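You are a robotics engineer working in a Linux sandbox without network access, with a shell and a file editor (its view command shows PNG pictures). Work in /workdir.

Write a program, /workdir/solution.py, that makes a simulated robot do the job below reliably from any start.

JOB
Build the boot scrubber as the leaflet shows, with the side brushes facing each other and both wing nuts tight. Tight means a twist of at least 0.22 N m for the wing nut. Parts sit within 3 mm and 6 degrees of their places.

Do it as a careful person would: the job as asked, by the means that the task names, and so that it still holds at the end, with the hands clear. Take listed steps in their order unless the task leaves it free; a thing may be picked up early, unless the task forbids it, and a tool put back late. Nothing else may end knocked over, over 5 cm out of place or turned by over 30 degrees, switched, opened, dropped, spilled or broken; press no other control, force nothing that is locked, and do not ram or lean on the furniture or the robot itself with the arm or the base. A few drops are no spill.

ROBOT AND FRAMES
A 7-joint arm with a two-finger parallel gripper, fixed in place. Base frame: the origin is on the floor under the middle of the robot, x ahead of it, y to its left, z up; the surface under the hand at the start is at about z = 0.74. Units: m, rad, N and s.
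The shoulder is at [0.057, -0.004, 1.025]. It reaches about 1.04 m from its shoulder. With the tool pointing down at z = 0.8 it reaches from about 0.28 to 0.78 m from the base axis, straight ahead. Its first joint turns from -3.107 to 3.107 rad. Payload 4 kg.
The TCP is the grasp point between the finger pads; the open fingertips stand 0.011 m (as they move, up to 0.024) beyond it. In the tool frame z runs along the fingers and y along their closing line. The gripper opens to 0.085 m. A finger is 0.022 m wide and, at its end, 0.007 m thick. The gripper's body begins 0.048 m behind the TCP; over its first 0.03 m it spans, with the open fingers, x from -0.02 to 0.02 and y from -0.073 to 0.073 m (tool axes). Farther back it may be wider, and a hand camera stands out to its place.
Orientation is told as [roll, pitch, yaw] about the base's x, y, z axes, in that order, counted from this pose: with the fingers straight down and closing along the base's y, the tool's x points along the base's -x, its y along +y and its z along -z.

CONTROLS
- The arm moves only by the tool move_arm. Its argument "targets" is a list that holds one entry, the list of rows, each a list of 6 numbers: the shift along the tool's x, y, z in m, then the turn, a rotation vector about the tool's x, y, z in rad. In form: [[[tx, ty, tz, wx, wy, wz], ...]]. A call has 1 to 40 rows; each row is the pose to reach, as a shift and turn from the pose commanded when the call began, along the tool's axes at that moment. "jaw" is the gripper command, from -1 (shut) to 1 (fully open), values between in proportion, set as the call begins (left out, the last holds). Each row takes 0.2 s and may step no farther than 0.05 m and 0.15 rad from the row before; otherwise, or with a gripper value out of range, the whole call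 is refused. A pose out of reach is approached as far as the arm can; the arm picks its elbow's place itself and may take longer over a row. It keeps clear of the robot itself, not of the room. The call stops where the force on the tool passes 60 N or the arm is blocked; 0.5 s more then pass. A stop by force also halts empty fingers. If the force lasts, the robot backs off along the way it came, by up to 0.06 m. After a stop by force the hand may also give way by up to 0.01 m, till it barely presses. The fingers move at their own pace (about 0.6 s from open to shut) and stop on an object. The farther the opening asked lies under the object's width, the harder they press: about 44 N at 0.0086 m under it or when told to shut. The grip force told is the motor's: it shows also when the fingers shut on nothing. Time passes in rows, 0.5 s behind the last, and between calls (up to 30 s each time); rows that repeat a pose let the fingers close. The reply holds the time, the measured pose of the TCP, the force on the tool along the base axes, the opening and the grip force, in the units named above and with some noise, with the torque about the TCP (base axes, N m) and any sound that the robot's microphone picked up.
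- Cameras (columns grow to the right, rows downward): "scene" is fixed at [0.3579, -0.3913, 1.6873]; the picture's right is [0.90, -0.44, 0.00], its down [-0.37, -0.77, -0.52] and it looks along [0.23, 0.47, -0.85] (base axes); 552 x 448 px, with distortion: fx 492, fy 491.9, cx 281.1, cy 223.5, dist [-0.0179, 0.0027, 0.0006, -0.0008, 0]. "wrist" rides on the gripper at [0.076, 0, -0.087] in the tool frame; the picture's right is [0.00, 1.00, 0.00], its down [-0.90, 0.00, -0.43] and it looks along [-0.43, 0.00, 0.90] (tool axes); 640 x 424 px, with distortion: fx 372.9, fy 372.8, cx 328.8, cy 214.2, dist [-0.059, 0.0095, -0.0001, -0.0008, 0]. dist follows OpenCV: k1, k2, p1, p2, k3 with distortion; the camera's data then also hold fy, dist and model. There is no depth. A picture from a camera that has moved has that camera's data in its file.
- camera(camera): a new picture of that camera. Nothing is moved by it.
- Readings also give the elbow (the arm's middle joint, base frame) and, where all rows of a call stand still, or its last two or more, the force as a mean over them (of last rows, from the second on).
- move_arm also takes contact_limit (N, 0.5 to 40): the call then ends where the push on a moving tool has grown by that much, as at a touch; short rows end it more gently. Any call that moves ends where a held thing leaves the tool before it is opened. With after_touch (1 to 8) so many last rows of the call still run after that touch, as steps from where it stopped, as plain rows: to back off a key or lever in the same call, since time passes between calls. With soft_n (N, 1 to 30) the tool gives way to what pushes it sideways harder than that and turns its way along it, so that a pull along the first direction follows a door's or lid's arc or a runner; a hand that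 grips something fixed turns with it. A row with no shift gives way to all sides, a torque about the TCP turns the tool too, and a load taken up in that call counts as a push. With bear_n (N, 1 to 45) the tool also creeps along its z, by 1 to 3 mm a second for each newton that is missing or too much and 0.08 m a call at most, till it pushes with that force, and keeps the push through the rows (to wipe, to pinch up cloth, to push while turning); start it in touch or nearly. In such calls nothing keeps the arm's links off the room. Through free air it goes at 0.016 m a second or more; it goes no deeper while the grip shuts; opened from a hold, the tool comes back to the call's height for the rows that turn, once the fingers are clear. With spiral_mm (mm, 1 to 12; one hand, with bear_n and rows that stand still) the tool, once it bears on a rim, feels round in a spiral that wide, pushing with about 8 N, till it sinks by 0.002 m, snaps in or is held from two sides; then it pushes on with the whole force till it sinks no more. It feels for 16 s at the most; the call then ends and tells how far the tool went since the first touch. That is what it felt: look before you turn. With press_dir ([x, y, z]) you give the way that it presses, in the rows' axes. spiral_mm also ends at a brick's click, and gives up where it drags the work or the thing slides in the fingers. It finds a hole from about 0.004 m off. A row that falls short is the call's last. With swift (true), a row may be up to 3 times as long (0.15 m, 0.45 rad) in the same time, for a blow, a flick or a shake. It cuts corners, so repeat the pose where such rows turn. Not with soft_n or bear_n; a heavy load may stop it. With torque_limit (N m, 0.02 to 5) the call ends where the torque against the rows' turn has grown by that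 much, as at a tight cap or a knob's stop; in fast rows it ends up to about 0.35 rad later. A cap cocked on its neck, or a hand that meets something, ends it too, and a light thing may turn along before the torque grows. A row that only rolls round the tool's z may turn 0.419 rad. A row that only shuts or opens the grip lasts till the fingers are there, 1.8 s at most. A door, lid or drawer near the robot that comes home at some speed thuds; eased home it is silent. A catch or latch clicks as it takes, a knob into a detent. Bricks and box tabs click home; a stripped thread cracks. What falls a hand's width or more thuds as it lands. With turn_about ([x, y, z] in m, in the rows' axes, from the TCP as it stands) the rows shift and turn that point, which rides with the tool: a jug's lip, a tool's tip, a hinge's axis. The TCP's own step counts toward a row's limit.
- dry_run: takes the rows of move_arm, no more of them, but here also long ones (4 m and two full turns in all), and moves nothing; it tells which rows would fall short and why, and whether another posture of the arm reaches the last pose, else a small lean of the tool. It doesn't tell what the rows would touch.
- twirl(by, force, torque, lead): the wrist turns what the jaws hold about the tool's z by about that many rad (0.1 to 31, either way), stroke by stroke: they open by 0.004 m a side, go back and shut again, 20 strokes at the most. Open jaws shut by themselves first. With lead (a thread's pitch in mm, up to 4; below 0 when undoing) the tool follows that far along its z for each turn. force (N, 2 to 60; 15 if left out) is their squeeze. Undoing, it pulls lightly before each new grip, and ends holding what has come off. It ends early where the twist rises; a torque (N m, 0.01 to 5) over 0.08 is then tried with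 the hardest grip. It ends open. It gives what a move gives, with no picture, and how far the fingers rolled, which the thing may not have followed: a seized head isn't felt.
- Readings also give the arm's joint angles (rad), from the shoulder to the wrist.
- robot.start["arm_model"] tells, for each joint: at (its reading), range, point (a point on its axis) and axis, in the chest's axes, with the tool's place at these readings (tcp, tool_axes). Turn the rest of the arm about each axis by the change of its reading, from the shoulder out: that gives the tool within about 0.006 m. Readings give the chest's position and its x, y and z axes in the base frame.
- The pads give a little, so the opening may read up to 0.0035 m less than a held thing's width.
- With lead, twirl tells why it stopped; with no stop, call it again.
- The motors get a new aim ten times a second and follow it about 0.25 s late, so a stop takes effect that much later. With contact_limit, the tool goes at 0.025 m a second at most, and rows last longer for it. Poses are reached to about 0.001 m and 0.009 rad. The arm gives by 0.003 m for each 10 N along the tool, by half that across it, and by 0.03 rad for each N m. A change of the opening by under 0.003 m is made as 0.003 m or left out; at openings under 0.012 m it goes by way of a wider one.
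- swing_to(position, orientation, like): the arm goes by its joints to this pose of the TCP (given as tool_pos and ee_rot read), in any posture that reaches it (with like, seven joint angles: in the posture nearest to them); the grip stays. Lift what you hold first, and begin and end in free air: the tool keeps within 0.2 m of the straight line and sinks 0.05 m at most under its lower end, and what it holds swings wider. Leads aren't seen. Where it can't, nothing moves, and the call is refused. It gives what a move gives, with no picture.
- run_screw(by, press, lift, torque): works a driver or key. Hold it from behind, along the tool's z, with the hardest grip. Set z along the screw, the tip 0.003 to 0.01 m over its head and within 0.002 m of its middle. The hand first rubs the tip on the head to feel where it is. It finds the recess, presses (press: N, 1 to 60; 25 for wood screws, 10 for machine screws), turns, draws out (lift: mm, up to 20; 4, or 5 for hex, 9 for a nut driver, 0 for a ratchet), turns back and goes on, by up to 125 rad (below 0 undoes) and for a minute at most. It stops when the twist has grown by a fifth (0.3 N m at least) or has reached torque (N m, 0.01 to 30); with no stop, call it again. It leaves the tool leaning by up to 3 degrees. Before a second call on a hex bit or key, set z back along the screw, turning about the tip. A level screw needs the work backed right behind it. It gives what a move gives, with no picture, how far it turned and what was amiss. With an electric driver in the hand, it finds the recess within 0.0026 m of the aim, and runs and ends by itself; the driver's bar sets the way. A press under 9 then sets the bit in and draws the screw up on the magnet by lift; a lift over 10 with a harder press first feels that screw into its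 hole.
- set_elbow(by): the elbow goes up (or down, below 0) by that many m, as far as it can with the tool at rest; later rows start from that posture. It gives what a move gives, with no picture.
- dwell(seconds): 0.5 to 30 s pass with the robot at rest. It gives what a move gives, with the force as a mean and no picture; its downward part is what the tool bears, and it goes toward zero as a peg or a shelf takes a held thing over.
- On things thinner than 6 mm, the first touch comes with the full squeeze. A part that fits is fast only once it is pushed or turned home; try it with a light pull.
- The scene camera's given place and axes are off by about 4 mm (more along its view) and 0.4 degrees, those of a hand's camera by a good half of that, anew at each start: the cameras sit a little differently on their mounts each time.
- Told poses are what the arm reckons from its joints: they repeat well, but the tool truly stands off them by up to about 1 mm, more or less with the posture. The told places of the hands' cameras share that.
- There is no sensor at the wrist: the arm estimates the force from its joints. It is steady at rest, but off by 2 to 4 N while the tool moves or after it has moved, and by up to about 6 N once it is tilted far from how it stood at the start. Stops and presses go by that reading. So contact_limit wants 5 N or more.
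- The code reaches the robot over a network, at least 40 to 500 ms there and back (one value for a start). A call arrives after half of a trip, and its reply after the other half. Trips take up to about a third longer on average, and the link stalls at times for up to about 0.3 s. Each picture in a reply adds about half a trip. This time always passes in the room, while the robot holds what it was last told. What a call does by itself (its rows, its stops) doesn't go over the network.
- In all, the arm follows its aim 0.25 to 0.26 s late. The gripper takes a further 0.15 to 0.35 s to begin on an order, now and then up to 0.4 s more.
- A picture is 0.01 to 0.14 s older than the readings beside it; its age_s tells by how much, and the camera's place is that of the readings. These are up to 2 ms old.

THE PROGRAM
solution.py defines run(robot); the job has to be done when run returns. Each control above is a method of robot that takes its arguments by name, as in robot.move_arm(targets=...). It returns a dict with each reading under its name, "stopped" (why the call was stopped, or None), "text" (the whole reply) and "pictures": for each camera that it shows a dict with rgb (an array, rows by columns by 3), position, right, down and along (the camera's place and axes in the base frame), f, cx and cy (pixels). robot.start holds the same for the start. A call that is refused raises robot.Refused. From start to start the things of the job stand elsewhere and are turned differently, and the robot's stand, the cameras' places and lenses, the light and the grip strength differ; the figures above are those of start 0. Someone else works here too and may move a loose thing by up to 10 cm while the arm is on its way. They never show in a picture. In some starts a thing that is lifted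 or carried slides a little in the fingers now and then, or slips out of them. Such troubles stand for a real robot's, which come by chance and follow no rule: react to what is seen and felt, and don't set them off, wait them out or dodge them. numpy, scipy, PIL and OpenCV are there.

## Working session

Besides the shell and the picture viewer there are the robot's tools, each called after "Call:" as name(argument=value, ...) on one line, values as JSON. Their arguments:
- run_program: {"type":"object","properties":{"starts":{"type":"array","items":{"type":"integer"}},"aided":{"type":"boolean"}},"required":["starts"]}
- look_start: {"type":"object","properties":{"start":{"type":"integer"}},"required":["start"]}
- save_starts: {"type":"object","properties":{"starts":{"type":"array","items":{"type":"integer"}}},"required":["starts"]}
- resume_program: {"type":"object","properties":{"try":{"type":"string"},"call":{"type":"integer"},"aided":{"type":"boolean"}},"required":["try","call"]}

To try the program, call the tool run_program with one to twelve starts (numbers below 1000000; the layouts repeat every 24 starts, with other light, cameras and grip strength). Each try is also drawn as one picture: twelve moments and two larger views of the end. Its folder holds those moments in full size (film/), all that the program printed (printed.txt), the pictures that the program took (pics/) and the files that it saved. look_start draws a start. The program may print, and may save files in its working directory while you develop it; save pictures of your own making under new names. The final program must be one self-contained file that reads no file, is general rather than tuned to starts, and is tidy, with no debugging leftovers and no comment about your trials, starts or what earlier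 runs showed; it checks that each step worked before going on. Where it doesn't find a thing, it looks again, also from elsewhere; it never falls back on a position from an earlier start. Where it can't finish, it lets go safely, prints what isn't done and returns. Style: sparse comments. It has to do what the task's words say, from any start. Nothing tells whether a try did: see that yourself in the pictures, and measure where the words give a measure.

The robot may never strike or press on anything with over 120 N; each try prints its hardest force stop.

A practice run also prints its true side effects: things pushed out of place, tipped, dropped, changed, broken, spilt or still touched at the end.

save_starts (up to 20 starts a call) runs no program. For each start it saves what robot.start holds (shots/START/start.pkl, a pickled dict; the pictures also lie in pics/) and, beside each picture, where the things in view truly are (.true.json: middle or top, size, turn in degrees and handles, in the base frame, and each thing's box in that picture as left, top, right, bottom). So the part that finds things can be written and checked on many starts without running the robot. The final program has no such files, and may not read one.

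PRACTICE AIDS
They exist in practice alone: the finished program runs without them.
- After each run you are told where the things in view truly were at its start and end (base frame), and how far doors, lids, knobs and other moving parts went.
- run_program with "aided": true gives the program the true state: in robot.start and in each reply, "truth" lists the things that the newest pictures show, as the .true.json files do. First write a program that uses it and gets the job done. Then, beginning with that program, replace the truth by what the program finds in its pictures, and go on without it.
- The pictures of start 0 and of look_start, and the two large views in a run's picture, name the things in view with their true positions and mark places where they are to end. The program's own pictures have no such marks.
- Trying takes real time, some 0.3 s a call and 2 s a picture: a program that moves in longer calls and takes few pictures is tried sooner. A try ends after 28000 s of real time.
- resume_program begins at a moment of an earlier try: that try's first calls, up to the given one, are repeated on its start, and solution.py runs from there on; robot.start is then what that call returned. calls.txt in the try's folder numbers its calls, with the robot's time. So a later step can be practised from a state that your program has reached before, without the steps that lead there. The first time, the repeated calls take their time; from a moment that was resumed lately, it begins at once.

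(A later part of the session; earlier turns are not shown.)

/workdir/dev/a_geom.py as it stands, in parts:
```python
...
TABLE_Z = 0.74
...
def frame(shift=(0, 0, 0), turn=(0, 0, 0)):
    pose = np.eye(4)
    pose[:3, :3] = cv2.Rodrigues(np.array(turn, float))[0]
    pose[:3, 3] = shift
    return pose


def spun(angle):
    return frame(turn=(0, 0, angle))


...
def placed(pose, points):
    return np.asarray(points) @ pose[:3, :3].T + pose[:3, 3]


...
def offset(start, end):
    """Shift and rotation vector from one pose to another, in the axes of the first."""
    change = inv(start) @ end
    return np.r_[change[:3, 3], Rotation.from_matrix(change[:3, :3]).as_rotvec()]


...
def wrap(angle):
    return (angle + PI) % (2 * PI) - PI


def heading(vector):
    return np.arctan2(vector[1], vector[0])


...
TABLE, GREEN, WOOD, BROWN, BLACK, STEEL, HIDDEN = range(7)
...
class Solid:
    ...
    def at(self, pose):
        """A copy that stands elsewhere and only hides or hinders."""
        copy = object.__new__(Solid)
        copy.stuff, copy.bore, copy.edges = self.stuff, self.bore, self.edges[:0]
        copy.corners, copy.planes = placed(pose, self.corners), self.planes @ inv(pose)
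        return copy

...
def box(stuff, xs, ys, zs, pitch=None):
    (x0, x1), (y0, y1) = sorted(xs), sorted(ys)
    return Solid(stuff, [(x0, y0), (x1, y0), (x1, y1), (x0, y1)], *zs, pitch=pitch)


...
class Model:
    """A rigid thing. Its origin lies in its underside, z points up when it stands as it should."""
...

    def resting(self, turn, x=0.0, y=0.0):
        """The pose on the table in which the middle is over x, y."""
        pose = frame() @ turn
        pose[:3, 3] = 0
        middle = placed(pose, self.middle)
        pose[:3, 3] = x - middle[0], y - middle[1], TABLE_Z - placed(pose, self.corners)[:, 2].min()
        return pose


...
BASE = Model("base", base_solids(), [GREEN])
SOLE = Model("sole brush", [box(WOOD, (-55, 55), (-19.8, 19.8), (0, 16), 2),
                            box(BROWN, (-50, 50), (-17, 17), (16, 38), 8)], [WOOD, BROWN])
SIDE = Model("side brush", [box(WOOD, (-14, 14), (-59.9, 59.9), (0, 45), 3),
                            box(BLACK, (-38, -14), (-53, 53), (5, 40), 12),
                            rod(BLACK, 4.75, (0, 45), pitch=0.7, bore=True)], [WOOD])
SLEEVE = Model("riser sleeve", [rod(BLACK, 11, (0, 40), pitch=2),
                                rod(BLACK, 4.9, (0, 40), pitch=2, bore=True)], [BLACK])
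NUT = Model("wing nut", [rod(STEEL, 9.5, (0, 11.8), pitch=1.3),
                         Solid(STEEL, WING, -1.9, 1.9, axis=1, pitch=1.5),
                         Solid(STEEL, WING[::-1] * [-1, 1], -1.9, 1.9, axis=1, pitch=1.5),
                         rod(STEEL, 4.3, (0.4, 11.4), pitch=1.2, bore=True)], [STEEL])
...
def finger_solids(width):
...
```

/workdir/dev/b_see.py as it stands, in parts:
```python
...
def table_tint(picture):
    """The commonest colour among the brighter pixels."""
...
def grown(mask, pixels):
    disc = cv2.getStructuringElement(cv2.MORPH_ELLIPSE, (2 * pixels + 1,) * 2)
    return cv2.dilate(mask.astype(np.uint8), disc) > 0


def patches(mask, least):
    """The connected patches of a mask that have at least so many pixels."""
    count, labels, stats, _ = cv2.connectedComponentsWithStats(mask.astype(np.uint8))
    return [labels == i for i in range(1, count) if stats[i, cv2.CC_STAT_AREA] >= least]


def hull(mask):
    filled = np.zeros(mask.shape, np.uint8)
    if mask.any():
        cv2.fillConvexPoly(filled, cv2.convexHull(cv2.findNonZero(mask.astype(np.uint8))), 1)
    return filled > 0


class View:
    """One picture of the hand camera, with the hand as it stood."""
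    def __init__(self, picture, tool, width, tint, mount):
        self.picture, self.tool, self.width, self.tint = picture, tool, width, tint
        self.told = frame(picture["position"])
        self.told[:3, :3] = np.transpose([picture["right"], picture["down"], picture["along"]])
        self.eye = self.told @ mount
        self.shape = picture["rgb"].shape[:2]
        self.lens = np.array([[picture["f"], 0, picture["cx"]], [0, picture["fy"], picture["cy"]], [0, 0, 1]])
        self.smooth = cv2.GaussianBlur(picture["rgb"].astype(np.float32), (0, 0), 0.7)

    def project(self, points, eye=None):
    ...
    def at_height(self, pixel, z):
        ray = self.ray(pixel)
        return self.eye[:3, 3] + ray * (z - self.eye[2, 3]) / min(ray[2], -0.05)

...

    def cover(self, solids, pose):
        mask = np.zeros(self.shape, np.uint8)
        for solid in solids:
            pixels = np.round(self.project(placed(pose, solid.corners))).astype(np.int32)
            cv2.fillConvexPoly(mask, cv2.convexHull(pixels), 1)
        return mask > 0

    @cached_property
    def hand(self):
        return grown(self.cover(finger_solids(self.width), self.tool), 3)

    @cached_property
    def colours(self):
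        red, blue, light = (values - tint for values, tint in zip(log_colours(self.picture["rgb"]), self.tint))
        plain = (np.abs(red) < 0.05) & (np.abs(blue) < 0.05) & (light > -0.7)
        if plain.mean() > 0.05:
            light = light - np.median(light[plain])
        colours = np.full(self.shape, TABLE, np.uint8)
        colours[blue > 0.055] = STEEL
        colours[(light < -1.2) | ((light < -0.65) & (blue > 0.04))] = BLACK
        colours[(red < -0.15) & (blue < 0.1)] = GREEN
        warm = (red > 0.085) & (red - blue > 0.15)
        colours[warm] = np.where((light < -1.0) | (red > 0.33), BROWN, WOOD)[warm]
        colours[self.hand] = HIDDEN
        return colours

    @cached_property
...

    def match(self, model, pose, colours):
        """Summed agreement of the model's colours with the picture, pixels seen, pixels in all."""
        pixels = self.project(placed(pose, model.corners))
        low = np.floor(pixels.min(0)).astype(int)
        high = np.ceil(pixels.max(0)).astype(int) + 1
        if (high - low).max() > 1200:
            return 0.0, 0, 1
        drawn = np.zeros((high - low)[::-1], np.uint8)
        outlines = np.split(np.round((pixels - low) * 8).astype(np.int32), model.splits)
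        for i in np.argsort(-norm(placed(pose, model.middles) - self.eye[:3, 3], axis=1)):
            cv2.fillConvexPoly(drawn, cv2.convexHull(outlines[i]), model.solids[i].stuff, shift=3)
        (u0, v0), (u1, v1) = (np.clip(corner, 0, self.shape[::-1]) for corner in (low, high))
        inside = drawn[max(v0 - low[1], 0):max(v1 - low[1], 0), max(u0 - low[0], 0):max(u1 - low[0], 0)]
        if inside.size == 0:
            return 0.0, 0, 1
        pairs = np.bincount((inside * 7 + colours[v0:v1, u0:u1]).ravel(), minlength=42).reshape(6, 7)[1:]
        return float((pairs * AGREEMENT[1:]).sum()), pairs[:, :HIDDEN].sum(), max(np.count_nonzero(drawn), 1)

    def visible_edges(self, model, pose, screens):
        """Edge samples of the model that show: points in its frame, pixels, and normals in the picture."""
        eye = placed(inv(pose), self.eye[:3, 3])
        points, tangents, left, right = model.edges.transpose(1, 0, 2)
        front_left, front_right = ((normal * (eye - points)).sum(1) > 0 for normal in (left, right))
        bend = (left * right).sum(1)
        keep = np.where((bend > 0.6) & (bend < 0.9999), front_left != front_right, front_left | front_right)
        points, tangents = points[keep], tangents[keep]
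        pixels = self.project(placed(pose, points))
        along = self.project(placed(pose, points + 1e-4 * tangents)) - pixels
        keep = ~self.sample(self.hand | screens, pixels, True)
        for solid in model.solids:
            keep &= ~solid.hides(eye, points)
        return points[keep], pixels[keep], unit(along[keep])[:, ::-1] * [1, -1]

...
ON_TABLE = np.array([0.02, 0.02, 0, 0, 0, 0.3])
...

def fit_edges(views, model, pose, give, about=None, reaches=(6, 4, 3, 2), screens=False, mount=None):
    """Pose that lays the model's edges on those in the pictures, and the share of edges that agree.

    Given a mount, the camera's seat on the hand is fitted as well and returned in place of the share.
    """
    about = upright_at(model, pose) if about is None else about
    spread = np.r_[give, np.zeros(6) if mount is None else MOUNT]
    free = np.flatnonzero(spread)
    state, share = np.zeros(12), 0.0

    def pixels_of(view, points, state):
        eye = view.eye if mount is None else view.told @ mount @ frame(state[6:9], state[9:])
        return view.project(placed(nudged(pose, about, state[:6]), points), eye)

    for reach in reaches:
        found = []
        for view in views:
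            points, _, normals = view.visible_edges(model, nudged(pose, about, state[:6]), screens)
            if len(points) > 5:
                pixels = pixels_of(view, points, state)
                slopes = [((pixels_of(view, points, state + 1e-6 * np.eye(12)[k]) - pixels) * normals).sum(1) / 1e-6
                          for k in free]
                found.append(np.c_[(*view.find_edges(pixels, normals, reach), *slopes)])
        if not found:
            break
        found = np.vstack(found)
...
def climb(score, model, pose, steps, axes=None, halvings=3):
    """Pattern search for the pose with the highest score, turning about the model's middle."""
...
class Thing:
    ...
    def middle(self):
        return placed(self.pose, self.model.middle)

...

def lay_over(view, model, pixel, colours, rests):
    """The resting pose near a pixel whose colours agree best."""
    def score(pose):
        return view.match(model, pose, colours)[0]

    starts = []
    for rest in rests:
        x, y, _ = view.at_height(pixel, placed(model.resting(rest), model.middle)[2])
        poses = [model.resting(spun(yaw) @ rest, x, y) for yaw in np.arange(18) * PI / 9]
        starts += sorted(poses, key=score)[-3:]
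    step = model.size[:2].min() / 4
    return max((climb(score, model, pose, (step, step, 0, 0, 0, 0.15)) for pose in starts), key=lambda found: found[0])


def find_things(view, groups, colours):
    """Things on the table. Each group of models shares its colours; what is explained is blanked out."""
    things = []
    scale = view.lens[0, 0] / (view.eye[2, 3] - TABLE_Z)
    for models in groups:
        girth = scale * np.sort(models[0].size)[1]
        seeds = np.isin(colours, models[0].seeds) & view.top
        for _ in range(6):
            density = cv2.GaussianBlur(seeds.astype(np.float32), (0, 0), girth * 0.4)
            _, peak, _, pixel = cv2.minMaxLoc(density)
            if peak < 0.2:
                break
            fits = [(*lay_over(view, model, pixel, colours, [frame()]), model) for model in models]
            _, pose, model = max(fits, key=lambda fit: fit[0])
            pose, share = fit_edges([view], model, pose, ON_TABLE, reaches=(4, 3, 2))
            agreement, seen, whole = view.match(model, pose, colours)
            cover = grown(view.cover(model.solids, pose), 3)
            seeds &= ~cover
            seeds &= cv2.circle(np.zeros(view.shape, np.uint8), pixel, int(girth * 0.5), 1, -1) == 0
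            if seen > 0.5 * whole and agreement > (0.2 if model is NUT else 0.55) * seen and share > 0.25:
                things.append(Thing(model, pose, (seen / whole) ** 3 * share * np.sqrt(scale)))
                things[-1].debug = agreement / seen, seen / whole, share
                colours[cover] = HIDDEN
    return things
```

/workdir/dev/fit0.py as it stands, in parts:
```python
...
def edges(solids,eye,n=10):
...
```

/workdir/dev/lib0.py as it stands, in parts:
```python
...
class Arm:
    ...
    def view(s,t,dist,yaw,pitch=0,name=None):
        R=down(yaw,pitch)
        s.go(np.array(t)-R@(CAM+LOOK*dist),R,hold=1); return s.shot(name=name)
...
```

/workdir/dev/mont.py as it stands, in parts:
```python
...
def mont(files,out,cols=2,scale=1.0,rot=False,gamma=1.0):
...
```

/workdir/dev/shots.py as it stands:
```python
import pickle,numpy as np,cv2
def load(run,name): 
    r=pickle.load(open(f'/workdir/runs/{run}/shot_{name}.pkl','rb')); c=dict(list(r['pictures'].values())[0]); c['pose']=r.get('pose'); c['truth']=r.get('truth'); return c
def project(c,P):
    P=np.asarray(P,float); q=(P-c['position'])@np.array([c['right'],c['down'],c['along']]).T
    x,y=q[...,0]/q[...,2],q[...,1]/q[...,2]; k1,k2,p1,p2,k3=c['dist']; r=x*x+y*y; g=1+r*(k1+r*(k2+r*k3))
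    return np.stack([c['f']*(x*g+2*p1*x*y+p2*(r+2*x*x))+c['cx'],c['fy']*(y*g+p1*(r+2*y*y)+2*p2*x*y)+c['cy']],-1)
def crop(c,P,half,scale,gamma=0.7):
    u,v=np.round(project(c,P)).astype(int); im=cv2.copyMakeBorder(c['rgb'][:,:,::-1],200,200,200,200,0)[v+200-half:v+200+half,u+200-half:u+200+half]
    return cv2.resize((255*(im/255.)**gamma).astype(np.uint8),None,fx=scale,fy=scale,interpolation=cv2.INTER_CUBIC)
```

View /workdir/start0/pics/000_scene.png

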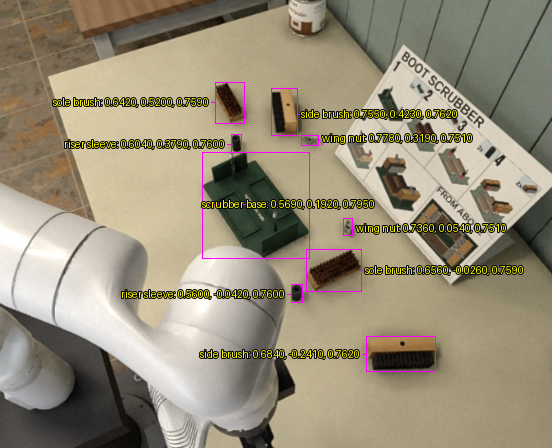

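View /workdir/v/a.png

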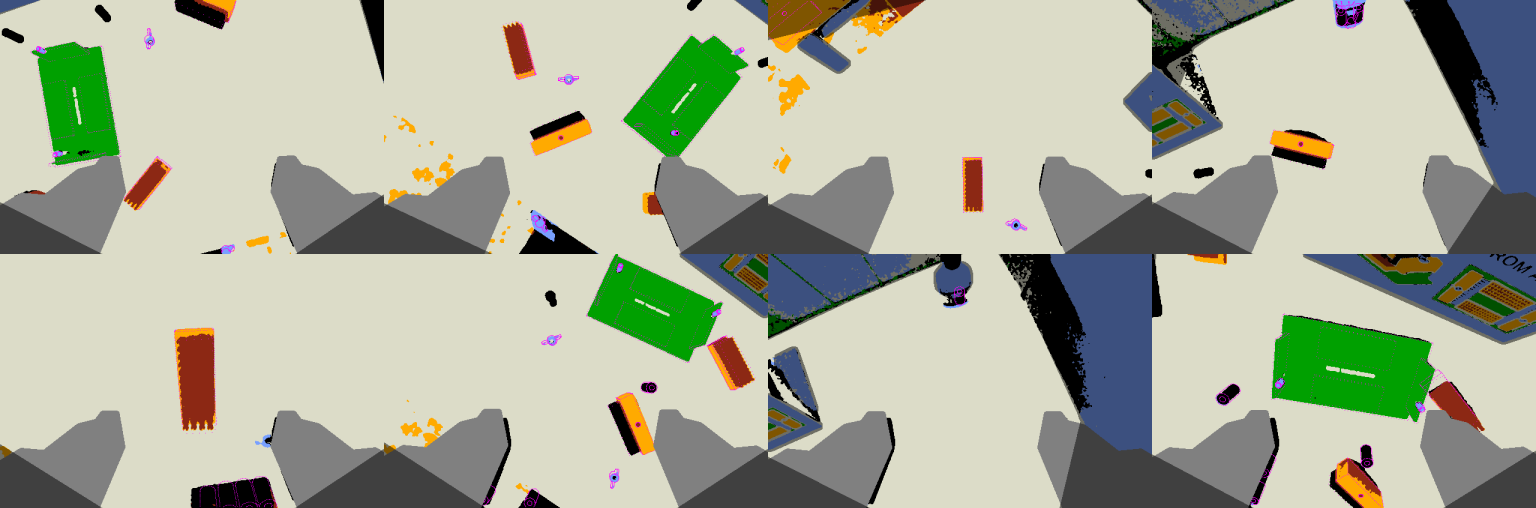

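```bash
cd /workdir; python3 -c "
import pickle,numpy as np,json
for s in (0,1,4,15):
    r=pickle.load(open(f'shots/{s}/start.pkl','rb'))
    if s==0: print(r.keys()); print(r['arm_model'])
    m=r['arm_model']; print(r['chest position'],r['chest axes'],r['tool_pos'],r['joint angles'])
print(open('shots/4/pics/000_scene.true.json').read()[:900])
"; cat solution.py | tail -32
```

```text
dict_keys(['stopped', 'text', 'clock', 'tool_pos', 'ee_rot', 'wrist_force', 'moment', 'grip_width', 'grip_force', 'joint angles', 'elbow', 'chest position', 'chest axes', 'pictures', 'arm_model'])
{'at': [-0.61104, 0.244, 0.16633, 1.47602, -0.04049, 1.42489, -2.363], 'range': [[-3.05433, 3.05433], [-2.19911, 2.19911], [-3.05433, 3.05433], [0.03491, 2.53073], [-3.05433, 3.05433], [-2.04204, 2.04204], [-3.05433, 3.05433]], 'point': [[0.06, 0.0, -0.1284], [0.0569, -0.0044, 0.0], [0.0949, -0.0388, 0.2041], [0.141, -0.0634, 0.408], [0.2922, -0.2036, 0.3775], [0.367, -0.2771, 0.3621], [0.3671, -0.277, 0.1947]], 'axis': [[0.0, 0.0, 1.0], [0.5738, 0.819, 0.0], [-0.1979, 0.1386, -0.9704], [0.6974, 0.7156, -0.04], [-0.7045, 0.6947, 0.1453], [0.7022, 0.712, 0.0], [-0.0001, 0.0001, 1.0]], 'slides': [False, False, False, False, False, False, False], 'tcp': [0.3671, -0.277, 0.0526], 'tool_axes': [[-1.0, -0.0002, -0.0001], [-0.0002, 1.0, -0.0001], [0.0001, -0.0001, -1.0]]}
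[-0.0001, 0.0, 1.0248] [[1.0, 0.0004, 0.0], [-0.0004, 1.0, 0.0], [0.0, 0.0, 1.0]] [0.3671, -0.277, 1.0775] [-0.611, 0.244, 0.166, 1.477, -0.04, 1.424, -2.363]
[0.0001, -0.0, 1.025] [[1.0, 0.0004, 0.0], [-0.0004, 1.0, 0.0], [0.0, 0.0, 1.0]] [0.2607, 0.2714, 1.1367] [0.887, 0.056, -0.047, 1.511, 0.002, 1.574, 2.21]
[0.0001, 0.0001, 1.0248] [[1.0, 0.0, 0.0], [0.0, 1.0, 0.0], [0.0, 0.0, 1.0]] [0.4544, 0.2979, 1.0572] [0.532, 0.457, -0.188, 1.237, 0.084, 1.454, 2.431]
[-0.0, 0.0, 1.0249] [[1.0, 0.0004, 0.0], [-0.0004, 1.0, 0.0], [0.0, 0.0, 1.0]] [0.4015, -0.205, 1.1158] [-0.182, 0.206, 0.468, 1.419, -0.093, 1.538, -2.498]
{"time_s": 0.0, "things": [{"name": "scrubber base", "centre": [0.719, 0.135, 0.795], "size": [0.24, 0.145, 0.111], "yaw": -146.0, "tilt": 0, "foot_top_z": [0.74, 0.851], "box": [278, 167, 385, 291]}, {"name": "sole brush", "centre": [0.637, 0.51, 0.759], "size": [0.11, 0.04, 0.038], "yaw": 77.0, "tilt": 0, "foot_top_z": [0.74, 0.778], "box": [204, 114, 231, 157]}, {"name": "riser sleeve", "centre": [0.55, 0.274, 0.76], "size": [0.022, 0.021, 0.04], "yaw": 14.0, "tilt": 0, "foot_top_z": [0.74, 0.78], "box": [224, 206, 236, 226]}, {"name": "side brush", "centre": [0.445, 0.255, 0.762], "size": [0.052, 0.12, 0.045], "yaw": -12.0, "tilt": 0, "foot_top_z": [0.74, 0.785], "box": [169, 211, 209, 273]}, {"name": "sole brush", "centre": [0.592, -0.15, 0.759], "size": [0.11, 0.04, 0.038], "yaw": 22.0, "tilt": 0, "foot_top_z": [0.74, 0.778], "box": [339, 343, 392, 409]}, {"name": "riser sleeve", "
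U=np.array([np.cos(BY),np.sin(BY),0]); V=np.array([-U[1],U[0],0]); Z=np.array([0,0,1.])
def tell(a,name):
    r=a.shot(name=name); print(name,[(t['name'],t['centre'],t['yaw'],t['tilt']) for t in r['truth'] if np.linalg.norm(np.array(t['centre'][:2])-a.p[:2])<0.14])

def run(robot):
    a=Arm(robot); log=open('log.txt','w')
    S=np.array([0.06,0,0])
    def over(r,az,z,tilt):
        R=down(az+np.pi,0.44+tilt); c=S+[r*np.cos(az),r*np.sin(az),z]
        return c-R@CAM,R
    a.go([a.p[0],a.p[1],1.12])
    for k,(r,az,t) in enumerate([(.46,-15,0),(.46,35,0),(.70,48,.12),(.70,12,.12),(.70,-24,.12)]):
        p,R=over(r,np.radians(az),1.22,t); a.go(p,R,hold=1); a.shot(name=f'sv{k}'); print(a.last['joint angles'],np.round(a.p-p,4),file=log)
    a.shot('scene',name='scene')
    T=robot.start['truth']; pickle.dump(T,open('truth.pkl','wb'))
    a.go([0.55,0,1.0],down(np.pi))
    for i,t in enumerate(T):
        c=np.array(t['centre']); d=c[:2]-S[:2]; r=np.linalg.norm(d); az=np.arctan2(d[1],d[0])
        if i not in (0,1,2,3,7,8) or t['name']=='leaflet': continue
        y=az+np.pi
        tilt=np.clip((r-0.6)*2.2,0,0.9)
        R=down(y,tilt); p=c-R@(CAM+LOOK*(0.24 if i else 0.33))
        a.go(p,R,hold=1); a.shot(name=f'c{i}'); print(t['name'],round(r,2),a.last['joint angles'],np.round(a.p-p,4),file=log)
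    a.go([0.55,0,1.0],down(np.pi))
    if robot.start['tool_pos'][1]<0:
        aim=a.p.copy(); rng=np.random.default_rng(0); errs=[]
        for k in range(24):
            d=[[0,0,.02],[0,0,-.02]][k%2] if k<8 else rng.normal(size=3)*(0.0005 if k<16 else 0.00005)
            n=(1 if k>=4 else 10)
            a.rows([np.r_[np.array(d)*(i+1)/n,0,0,0] for i in range(n)]+[np.r_[d,0,0,0]]); aim=aim+down(np.pi)@d
            print(np.round(np.array(d)*1e3,2),np.round((a.p-aim)*1e3,2),a.last['ee_rot'],file=log)
    a.jaw(0); print('grip',a.last['grip_force'],file=log); log.close()
```

```bash
cd /workdir/dev; python3 -c "
from shots import load; from mont import mont
ims=[load('006_start0',f'{p}_{k}')['rgb'][:,:,::-1].copy() for k in ('pre','over') for p in ('sole','sleeve','side')]
ims.insert(3,load('007_start0','nut_pre')['rgb'][:,:,::-1].copy()); ims.append(load('007_start0','over')['rgb'][:,:,::-1].copy())
mont(ims,'../v/a.png',4,0.55,gamma=0.75)
c=load('006_start0','sole_over'); print({k:v for k,v in c.items() if k not in('rgb','truth')})
"
```

```text
{'position': array([0.6153, 0.1213, 0.8885]), 'right': array([-0.9945, -0.1053, -0.0031]), 'down': array([-0.0963,  0.8975,  0.4303]), 'along': array([-0.0425,  0.4282, -0.9026]), 'f': 372.9, 'cx': 328.8, 'cy': 214.2, 'fy': 372.8, 'dist': array([-0.059 ,  0.0095, -0.0001, -0.0008,  0.    ]), 'model': 'radial', 'age_s': 0.024, 'pose': (array([0.6083, 0.1971, 0.8015]), array([[ 1.05009718e-01, -9.94469207e-01,  1.98894107e-03],
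       [-9.94471196e-01, -1.05009508e-01,  2.10019296e-04],
       [ 0.00000000e+00, -1.99999867e-03, -9.99998000e-01]]))}
```

View /workdir/v/a.png

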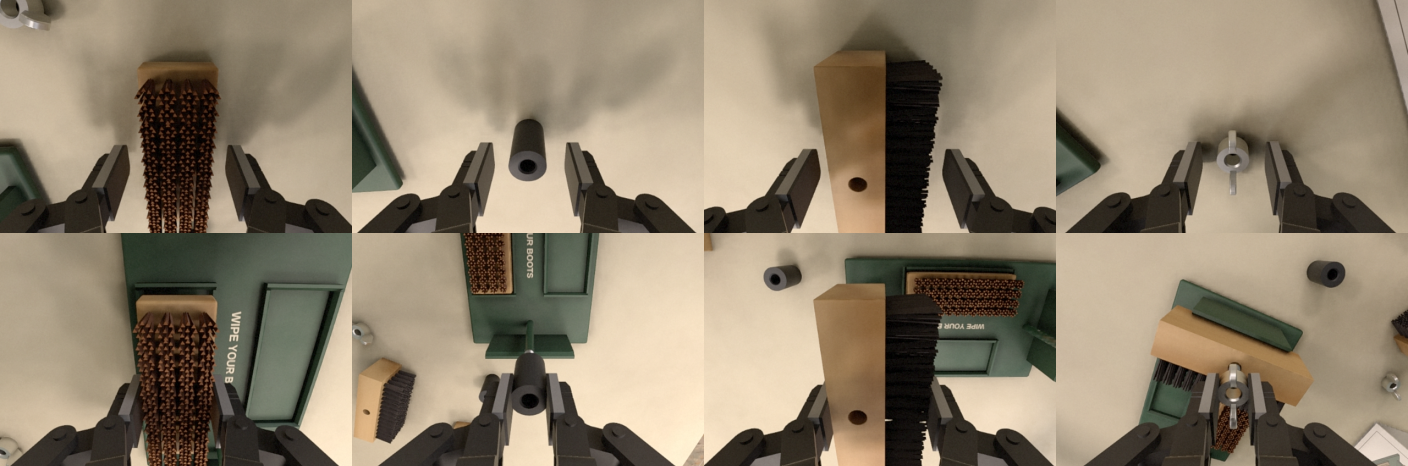

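```bash
cd /workdir/dev; python3 - <<'E'
s=open('a_geom.py').read()
s=s.replace('''SIDE = Model("side brush", [box(WOOD, (-14, 14), (-59.9, 59.9), (0, 45), 3),
                            box(BLACK, (-38, -14), (-53, 53), (5, 40), 12),''','''SIDE = Model("side brush", [box(WOOD, (-59.9, 59.9), (-14, 14), (0, 45), 3),
                            box(BLACK, (-53, 53), (-38, -14), (5, 40), 12),''')
s=s.replace('''    def resting(self, turn''','''    def among(self, things, pose):
        """The model at this pose together with things that hide parts of it."""
        others = [solid.at(inv(pose) @ thing.pose) for thing in things for solid in thing.model.solids]
        return Model(self.name, self.parts + others, self.seeds)

    def resting(self, turn''')
open('a_geom.py','w').write(s)
s=open('b_see.py').read()
i=s.index('def find_things')
s=s[:i]+'''def small_patches(mask, most):
    _, labels, stats, _ = cv2.connectedComponentsWithStats(mask.astype(np.uint8))
    return mask & (stats[:, cv2.CC_STAT_AREA] < most)[labels]


def densest(seeds, blur):
    _, peak, _, pixel = cv2.minMaxLoc(cv2.GaussianBlur(seeds.astype(np.float32), (0, 0), blur))
    return pixel if peak > 0.2 else None


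def find_base(view, model):
    """The base as a picture shows it, if it does."""
    pixel = densest((view.colours == GREEN) & view.top, 0.04 * view.scale)
    if pixel is None:
        return None
    _, pose = lay_over(view, model, pixel, view.colours, [frame()])
    pose, share = fit_edges([view], model, pose, ON_TABLE)
    agreement, seen, whole = view.match(model, pose, view.colours)
    return Thing(BASE, pose, seen / whole * share) if seen > 0.4 * whole and agreement > 0.7 * seen else None


def find_parts(view, colours):
    """Parts that lie on the table. What has been explained is blanked out in `colours`."""
    things = []
    for models, least_agreement, least_share in (([SOLE, SIDE], 0.55, 0.3), ([SLEEVE], 0.6, 0.45), ([NUT], 0.15, 0.35)):
        _, girth, length = view.scale * np.sort(models[0].size)
        blobs = (colours != TABLE) & (colours != HIDDEN) & ~view.foreign
        seeds = np.isin(colours, models[0].seeds) & view.top & small_patches(blobs, 7 * girth * length)
        for _ in range(6):
            pixel = densest(seeds, 0.4 * girth)
            if pixel is None:
                break
            fits = [(*lay_over(view, model, pixel, colours, [frame()]), model) for model in models]
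            _, pose, model = max(fits, key=lambda fit: fit[0])
            pose, share = fit_edges([view], model, pose, ON_TABLE, reaches=(4, 3, 2))
            agreement, seen, whole = view.match(model, pose, colours)
            cover = grown(view.cover(model.solids, pose), 3)
            ring = colours[grown(cover, 5) & ~cover]
            alone = np.sum(ring == TABLE) / max(np.sum(ring != HIDDEN), 1)
            seeds &= ~cover & (cv2.circle(np.zeros(view.shape, np.uint8), pixel, int(girth / 2), 1, -1) == 0)
            if seen > 0.6 * whole and agreement > least_agreement * seen and share > least_share and alone > 0.75:
                things.append(Thing(model, pose, (seen / whole) ** 3 * share * np.sqrt(view.scale)))
                things[-1].debug = agreement / seen, seen / whole, share, alone
                colours[cover] = HIDDEN
    return things


'''
s=s.replace('''        self.smooth = cv2.GaussianBlur(picture["rgb"].astype(np.float32), (0, 0), 0.7)
''','''        self.scale = picture["f"] / (self.eye[2, 3] - TABLE_Z)
        self.smooth = cv2.GaussianBlur(picture["rgb"].astype(np.float32), (0, 0), 0.7)
''')
i=s.index('    @cached_property\n    def top'); j=s.index('    def match')
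s=s[:i]+'''    @cached_property
    def foreign(self):
        """The leaflet and other big pale things."""
        pale = cv2.morphologyEx((self.colours == STEEL).astype(np.uint8), cv2.MORPH_OPEN, np.ones((5, 5), np.uint8))
        return sum(map(hull, patches(grown(pale, 4), (0.055 * self.scale) ** 2)), np.zeros(self.shape, bool))

    @cached_property
    def top(self):
        table = cv2.erode((self.colours == TABLE).astype(np.uint8), np.ones((7, 7), np.uint8))
        return hull(sum(patches(table, 6000), np.zeros(self.shape, bool))) & ~self.foreign

'''+s[j:]
s=s.replace('''        return grown(self.cover(finger_solids(self.width), self.tool), 3)
''','''        fingers = self.cover(finger_solids(self.width), self.tool)
        return grown(fingers, 4)
''')
s=s.replace('''    def visible_edges(self, model, pose, screens):''','''    def visible_edges(self, model, pose):''').replace("self.hand | screens","self.hand").replace("screens=False, ","").replace("state[:6]), screens)","state[:6]))")
open('b_see.py','w').write(s)
E
cat > tsee.py <<'E'
import sys,time,pickle
exec(open('a_geom.py').read()+open('b_see.py').read())
from shots import load; from mont import mont
PAL=np.array([[200,220,220],[0,160,0],[0,170,255],[20,40,140],[0,0,0],[255,160,120],[128,128,128]],np.uint8)
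def mkview(c,tint,w=0.085,mount=np.eye(4)):
    T=frame(c['pose'][0]); T[:3,:3]=c['pose'][1]; return View(c,T,w,tint,mount)
def overlay(v,things,cls=False):
    im=PAL[v.colours] if cls else v.picture['rgb'][:,:,::-1].copy()
    if cls: im[~v.top]//=2
    for t in things:
        for u,w in v.visible_edges(t.model,t.pose)[1]: im[int(round(w)),int(round(u))]=(255,0,255)
    return im
if __name__=='__main__':
  ims=[]
  for s in (1,3,6,19,20,21):
    R=f'010_start{s}'; T=pickle.load(open(f'../runs/{R}/truth.pkl','rb')); tint=table_tint(load(R,'sv0')); hit={i:[] for i in range(len(T))}; t0=time.time(); st={}
    vs=[mkview(load(R,n),tint) for n in ('sv0','sv1','sv3','c0')]
    b=max(filter(None,[find_base(v,BASE) for v in vs]),key=lambda t:t.merit)
    pose,mount=fit_edges(vs,BASE,b.pose,ON_TABLE,reaches=(8,6,4,3,2),mount=np.eye(4)); print(np.round(offset(np.eye(4),mount)*1e3,1),np.round(pose[:2,3]-T[0]['centre'][:2],4))
    for n in [f'sv{k}' for k in range(5)]+[f'c{i}' for i in (0,1,2,3,7,8)]:
        v=mkview(load(R,n),tint,mount=mount); col=v.colours.copy(); col[grown(v.cover(BASE.solids,pose),4)]=HIDDEN; th=find_parts(v,col); bad=False
        for t in th:
            c=[(norm(t.middle[:2]-x['centre'][:2]),i) for i,x in enumerate(T) if t.model.name in x['name']]; d,i=min(c)
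            ye=np.degrees(wrap((heading(t.pose[:3,0])-np.radians(T[i]['yaw']+90*(t.model is SIDE)*-1))*(1 if t.model is SIDE else 2))/(1 if t.model is SIDE else 2))*(t.model is not SLEEVE)
            if d>0.008 or abs(ye)>10: print('  BAD',s,n,t.model.name,round(d,3),round(ye),np.round(t.debug,2)); bad=True
            else: hit[i].append(n); st.setdefault(t.model.name,[]).append((*t.debug,d*1e3,abs(ye)))
        if bad and len(ims)<8: ims+=[overlay(v,th,True)]
    print(s,round(time.time()-t0,1),[f"{sum(n[0]=='s' for n in h)}/{sum(n[0]=='c' for n in h)}" for h in list(hit.values())[1:9]])
    print('   ',' | '.join(f"{k[:4]} {np.min(v,0)[[0,2,3]].round(2)} {np.max(v,0)[4:].round(1)}" for k,v in st.items()))
  if ims: mont(ims,'../v/a.png',4,0.5)
E
python3 tsee.py
```

```text
[ 1.4 -0.6 -4.6 -3.3 -1.1  0.7] [0.0003 0.0005]
  BAD 1 sv0 wing nut 0.482 -38 [0.81 0.68 0.4  0.87]
  BAD 1 c0 wing nut 0.003 17 [0.23 1.   0.43 1.  ]
1 4.0 ['2/2', '0/1', '1/2', '1/1', '0/3', '2/1', '2/3', '1/1']
    sole [0.67 0.47 1.  ] [4.  0.9] | wing [0.35 0.48 0.99] [6.3 7.1] | side [0.83 0.75 0.81] [1.5 0.4] | rise [0.66 0.86 1.  ] [0.9 0. ]
[-3.2 -0.3 -1.7 -1.9  1.2  3.6] [ 0.     -0.0006]
  BAD 3 c0 sole brush 0.026 0 [0.69 0.69 0.43 0.94]
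  BAD 3 c3 wing nut 0.336 73 [0.68 0.83 0.44 0.98]
3 3.7 ['2/2', '0/3', '1/2', '3/0', '0/1', '1/1', '2/2', '2/1']
    sole [0.75 0.6  0.92] [2.1 0.4] | wing [0.34 0.39 1.  ] [5.5 9.4] | side [0.71 0.9  0.89] [1.7 0.5] | rise [0.63 0.92 0.92] [1.5 0. ]
[-1.8  0.  -0.8  1.   1.6 -0.4] [-0.0013 -0.0012]
  BAD 6 sv2 sole brush 0.431 -23 [0.57 0.69 0.39 0.78]
  BAD 6 sv3 wing nut 0.005 14 [0.36 1.   0.5  1.  ]
  BAD 6 c1 wing nut 0.005 -17 [0.23 1.   0.43 1.  ]
6 3.9 ['2/2', '0/3', '2/4', '3/2', '0/0', '1/0', '1/2', '2/1']
    sole [0.75 0.68 1.  ] [2.4 0.7] | side [0.8  0.84 0.88] [2.2 0.2] | wing [0.2  0.5  0.98] [5.1 3.4] | rise [0.71 0.82 1.  ] [1.7 0. ]
[ 3.3  1.1 -3.5  2.3  0.4 -2.3] [ 0.     -0.0014]
  BAD 19 sv4 wing nut 0.683 35 [0.5  0.77 0.47 0.96]
  BAD 19 c2 wing nut 0.005 21 [0.48 0.74 0.51 1.  ]
19 3.7 ['2/1', '0/4', '2/2', '2/1', '0/2', '2/0', '2/2', '2/3']
    sole [0.77 0.4  0.99] [3.5 0.8] | side [0.78 0.74 0.92] [1.5 0.2] | wing [0.37 0.37 0.99] [6.5 9.1] | rise [0.61 0.8  0.95] [2.1 0. ]
[-0.7  0.4 -2.4  0.9  2.3 -0.4] [-0.001  0.   ]
  BAD 20 sv1 side brush 0.009 0 [0.87 0.72 0.48 0.87]
  BAD 20 c0 wing nut 0.007 -10 [0.54 1.   0.49 1.  ]
20 3.3 ['1/1', '0/2', '2/2', '3/1', '0/2', '0/0', '1/4', '2/1']
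    sole [0.79 0.52 1.  ] [1.5 1.1] | wing [0.37 0.64 1.  ] [1.4 0.8] | side [0.72 0.78 1.  ] [2.2 0.4] | rise [0.64 0.95 1.  ] [1.9 0. ]
[-1.9  1.3  0.8 -2.5  0.6  2.5] [-0.0004  0.0009]
21 3.5 ['2/1', '0/2', '2/2', '2/1', '0/3', '1/0', '2/3', '0/2']
    sole [0.78 0.63 1.  ] [1.5 0.4] | side [0.86 0.7  0.77] [1.5 1.5] | wing [0.21 0.44 0.99] [4.2 8.8] | rise [0.62 0.89 1.  ] [1.8 0. ]
```

```bash
cd /workdir/dev; cat > t2.py <<'E'
from tsee import *
from shots import project
ims=[]
for s in (1,6,21):
    R=f'010_start{s}'; T=pickle.load(open(f'../runs/{R}/truth.pkl','rb')); tint=table_tint(load(R,'sv0'))
    vs=[mkview(load(R,n),tint) for n in ('sv0','sv1','sv3','c0')]
    b=max(filter(None,[find_base(v,BASE) for v in vs]),key=lambda t:t.merit)
    pose,mount=fit_edges(vs,BASE,b.pose,ON_TABLE,reaches=(8,6,4,3,2),mount=np.eye(4)); row=[[],[]]
    for n in [f'sv{k}' for k in range(5)]:
        v=mkview(load(R,n),tint,mount=mount)
        for i in (2,5,7,8):
            u,w=v.project(np.array([T[i]['centre']]))[0].astype(int)
            if 25<u<615 and 25<w<399 and not v.hand[w,u]:
                m=SLEEVE if i<7 else NUT
                _,p=lay_over(v,m,(u,w),v.colours,[frame()]); p,sh=fit_edges([v],m,p,ON_TABLE,reaches=(4,3,2)); a,se,wh=v.match(m,p,v.colours)
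                print(s,n,m.name,round(a/se,2),round(sh,2),round(norm(p[:2,3]-T[i]['centre'][:2]),4))
                for k in (0,1): row[k].append(overlay(v,[Thing(m,p)]*k,k)[w-25:w+25,u-25:u+25])
    for k in (0,1): ims+=(row[k]+[np.zeros((50,50,3),np.uint8)]*9)[:9]
mont(ims,'../v/a.png',9,2.6)
E
python3 t2.py
```

```text
1 sv0 wing nut 0.34 0.55 0.0059
1 sv1 wing nut 0.43 0.56 0.0034
1 sv2 wing nut 0.53 0.9 0.0017
1 sv3 riser sleeve 0.19 0.91 0.0014
1 sv3 riser sleeve 0.44 0.9 0.0009
1 sv4 riser sleeve 0.45 0.93 0.0012
6 sv0 riser sleeve 0.5 0.95 0.0011
6 sv0 wing nut 0.15 0.37 0.0077
6 sv1 riser sleeve 0.46 0.91 0.0014
6 sv1 wing nut 0.19 0.71 0.0008
6 sv2 wing nut 0.3 0.83 0.0017
6 sv3 riser sleeve 0.41 0.97 0.0009
6 sv3 wing nut 0.37 0.46 0.0055
6 sv3 wing nut 0.67 0.89 0.0004
21 sv0 riser sleeve 0.5 0.97 0.0011
21 sv1 riser sleeve 0.49 0.95 0.0011
21 sv1 riser sleeve 0.47 0.88 0.0013
21 sv2 wing nut 0.36 0.62 0.0041
21 sv3 wing nut 0.6 0.71 0.002
21 sv3 wing nut 0.31 0.87 0.0014
21 sv4 wing nut 0.38 0.59 0.0043
```

View /workdir/v/a.png

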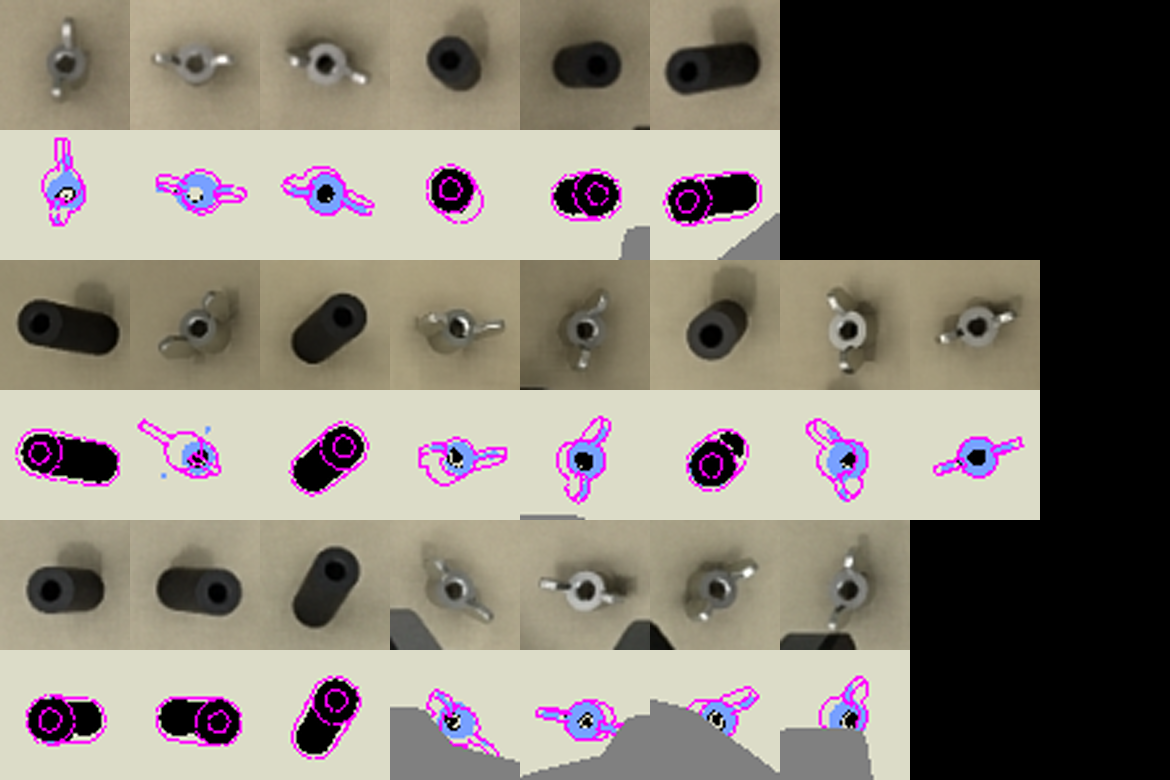

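```bash
cd /workdir/dev; python3 - <<'E'
s=open('b_see.py').read()
i=s.index('def lay_over'); j=s.index('def small_patches')
s=s[:i]+'''def lay_over(view, model, pixel, colours, rest):
    """The pose near a pixel that agrees best with the picture, and its share of matching edges."""
    def score(pose):
        return view.match(model, pose, colours)[0]

    x, y, _ = view.at_height(pixel, placed(model.resting(rest), model.middle)[2])
    poses = [model.resting(spun(yaw) @ rest, x, y) for yaw in np.arange(20) * PI / 10]
    if model is not NUT:  # steel mirrors the table, so its colours say little
        step = model.size.min() / 4
        climbs = [climb(score, model, pose, (step, step, 0, 0, 0, 0.15)) for pose in sorted(poses, key=score)[-3:]]
        poses = [max(climbs, key=lambda found: found[0])[1]]
    reach = max(4, 0.003 * view.scale)
    fits = [fit_edges([view], model, pose, ON_TABLE, reaches=(reach, 0.7 * reach, 2)) for pose in poses]
    return max(fits, key=lambda fit: fit[1])


'''+s[j:]
s=s.replace('''    _, pose = lay_over(view, model, pixel, view.colours, [frame()])
    pose, share = fit_edges([view], model, pose, ON_TABLE)
''','''    pose, share = lay_over(view, model, pixel, view.colours, frame())
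''')
s=s.replace('''            fits = [(*lay_over(view, model, pixel, colours, [frame()]), model) for model in models]
            _, pose, model = max(fits, key=lambda fit: fit[0])
            pose, share = fit_edges([view], model, pose, ON_TABLE, reaches=(4, 3, 2))
''','''            fits = [(model, *lay_over(view, model, pixel, colours, frame())) for model in models]
            model, pose, share = max(fits, key=lambda fit: view.match(fit[0], fit[1], colours)[0])
''')
s=s.replace("(([SOLE, SIDE], 0.55, 0.3), ([SLEEVE], 0.6, 0.45), ([NUT], 0.15, 0.35))","(([SOLE, SIDE], 0.55, 0.4), ([SLEEVE], 0.35, 0.6), ([NUT], -0.1, 0.55))")
s=s.replace("(light < -1.2) | ((light < -0.65)","(light < -0.9) | ((light < -0.65)")
s=s.replace("seen > 0.6 * whole","seen > 0.7 * whole")
open('b_see.py','w').write(s)
E
python3 tsee.py
```

```text
[ 1.4 -0.6 -4.6 -3.3 -1.1  0.7] [0.0003 0.0005]
1 5.4 ['2/2', '2/1', '1/2', '1/1', '3/3', '1/1', '2/3', '1/2']
    sole [0.67 0.56 1.  ] [1.9 0.9] | rise [0.45 0.85 0.99] [2.4 0. ] | wing [0.24 0.61 0.98] [5.  6.1] | side [0.85 0.74 0.76] [1.6 0.2]
[-3.1 -0.3 -1.7 -1.9  1.2  3.6] [ 0.0001 -0.0005]
3 4.5 ['2/2', '2/3', '1/1', '3/0', '2/1', '1/1', '2/2', '2/1']
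    sole [0.75 0.6  0.82] [2.1 0.4] | rise [0.57 0.89 0.87] [1.5 0. ] | wing [0.3  0.68 1.  ] [3.5 5.9] | side [0.73 0.89 0.79] [1.7 0.5]
[-1.8  0.  -0.8  1.   1.6 -0.4] [-0.0013 -0.0012]
6 4.9 ['2/2', '1/4', '2/3', '3/1', '3/1', '1/0', '1/3', '3/1']
    sole [0.77 0.6  0.99] [2.4 0.6] | side [0.83 0.84 0.79] [2.2 0.2] | rise [0.54 0.83 1.  ] [1.7 0. ] | wing [0.07 0.67 0.96] [1.6 1. ]
[ 3.3  1.1 -3.5  2.4  0.4 -2.3] [ 0.     -0.0015]
19 4.9 ['2/1', '3/4', '2/1', '2/1', '3/2', '2/0', '2/3', '3/4']
    sole [0.77 0.41 0.91] [4.4 0.9] | side [0.82 0.74 0.88] [1.5 0.3] | rise [0.5  0.82 0.95] [2.1 0. ] | wing [0.2  0.62 0.97] [2.  1.2]
[-0.7  0.6 -2.4  1.   2.1 -0.6] [-0.0011  0.    ]
20 4.1 ['1/1', '2/3', '2/1', '3/0', '2/1', '1/0', '1/3', '2/2']
    sole [0.81 0.51 0.92] [1.5 1.1] | wing [0.42 0.64 0.95] [1.6 3.1] | side [0.75 0.88 0.86] [2.4 0.4] | rise [0.52 0.95 1.  ] [2.1 0. ]
[-1.9  1.3  0.8 -2.5  0.6  2.5] [-0.0004  0.0009]
21 4.7 ['2/1', '2/2', '1/1', '2/0', '1/2', '1/0', '2/3', '2/2']
    sole [0.78 0.72 1.  ] [1.5 0.4] | side [0.88 0.85 0.76] [1.5 0.6] | rise [0.6  0.89 1.  ] [1.8 0. ] | wing [0.21 0.58 0.94] [4.8 9.9]
```

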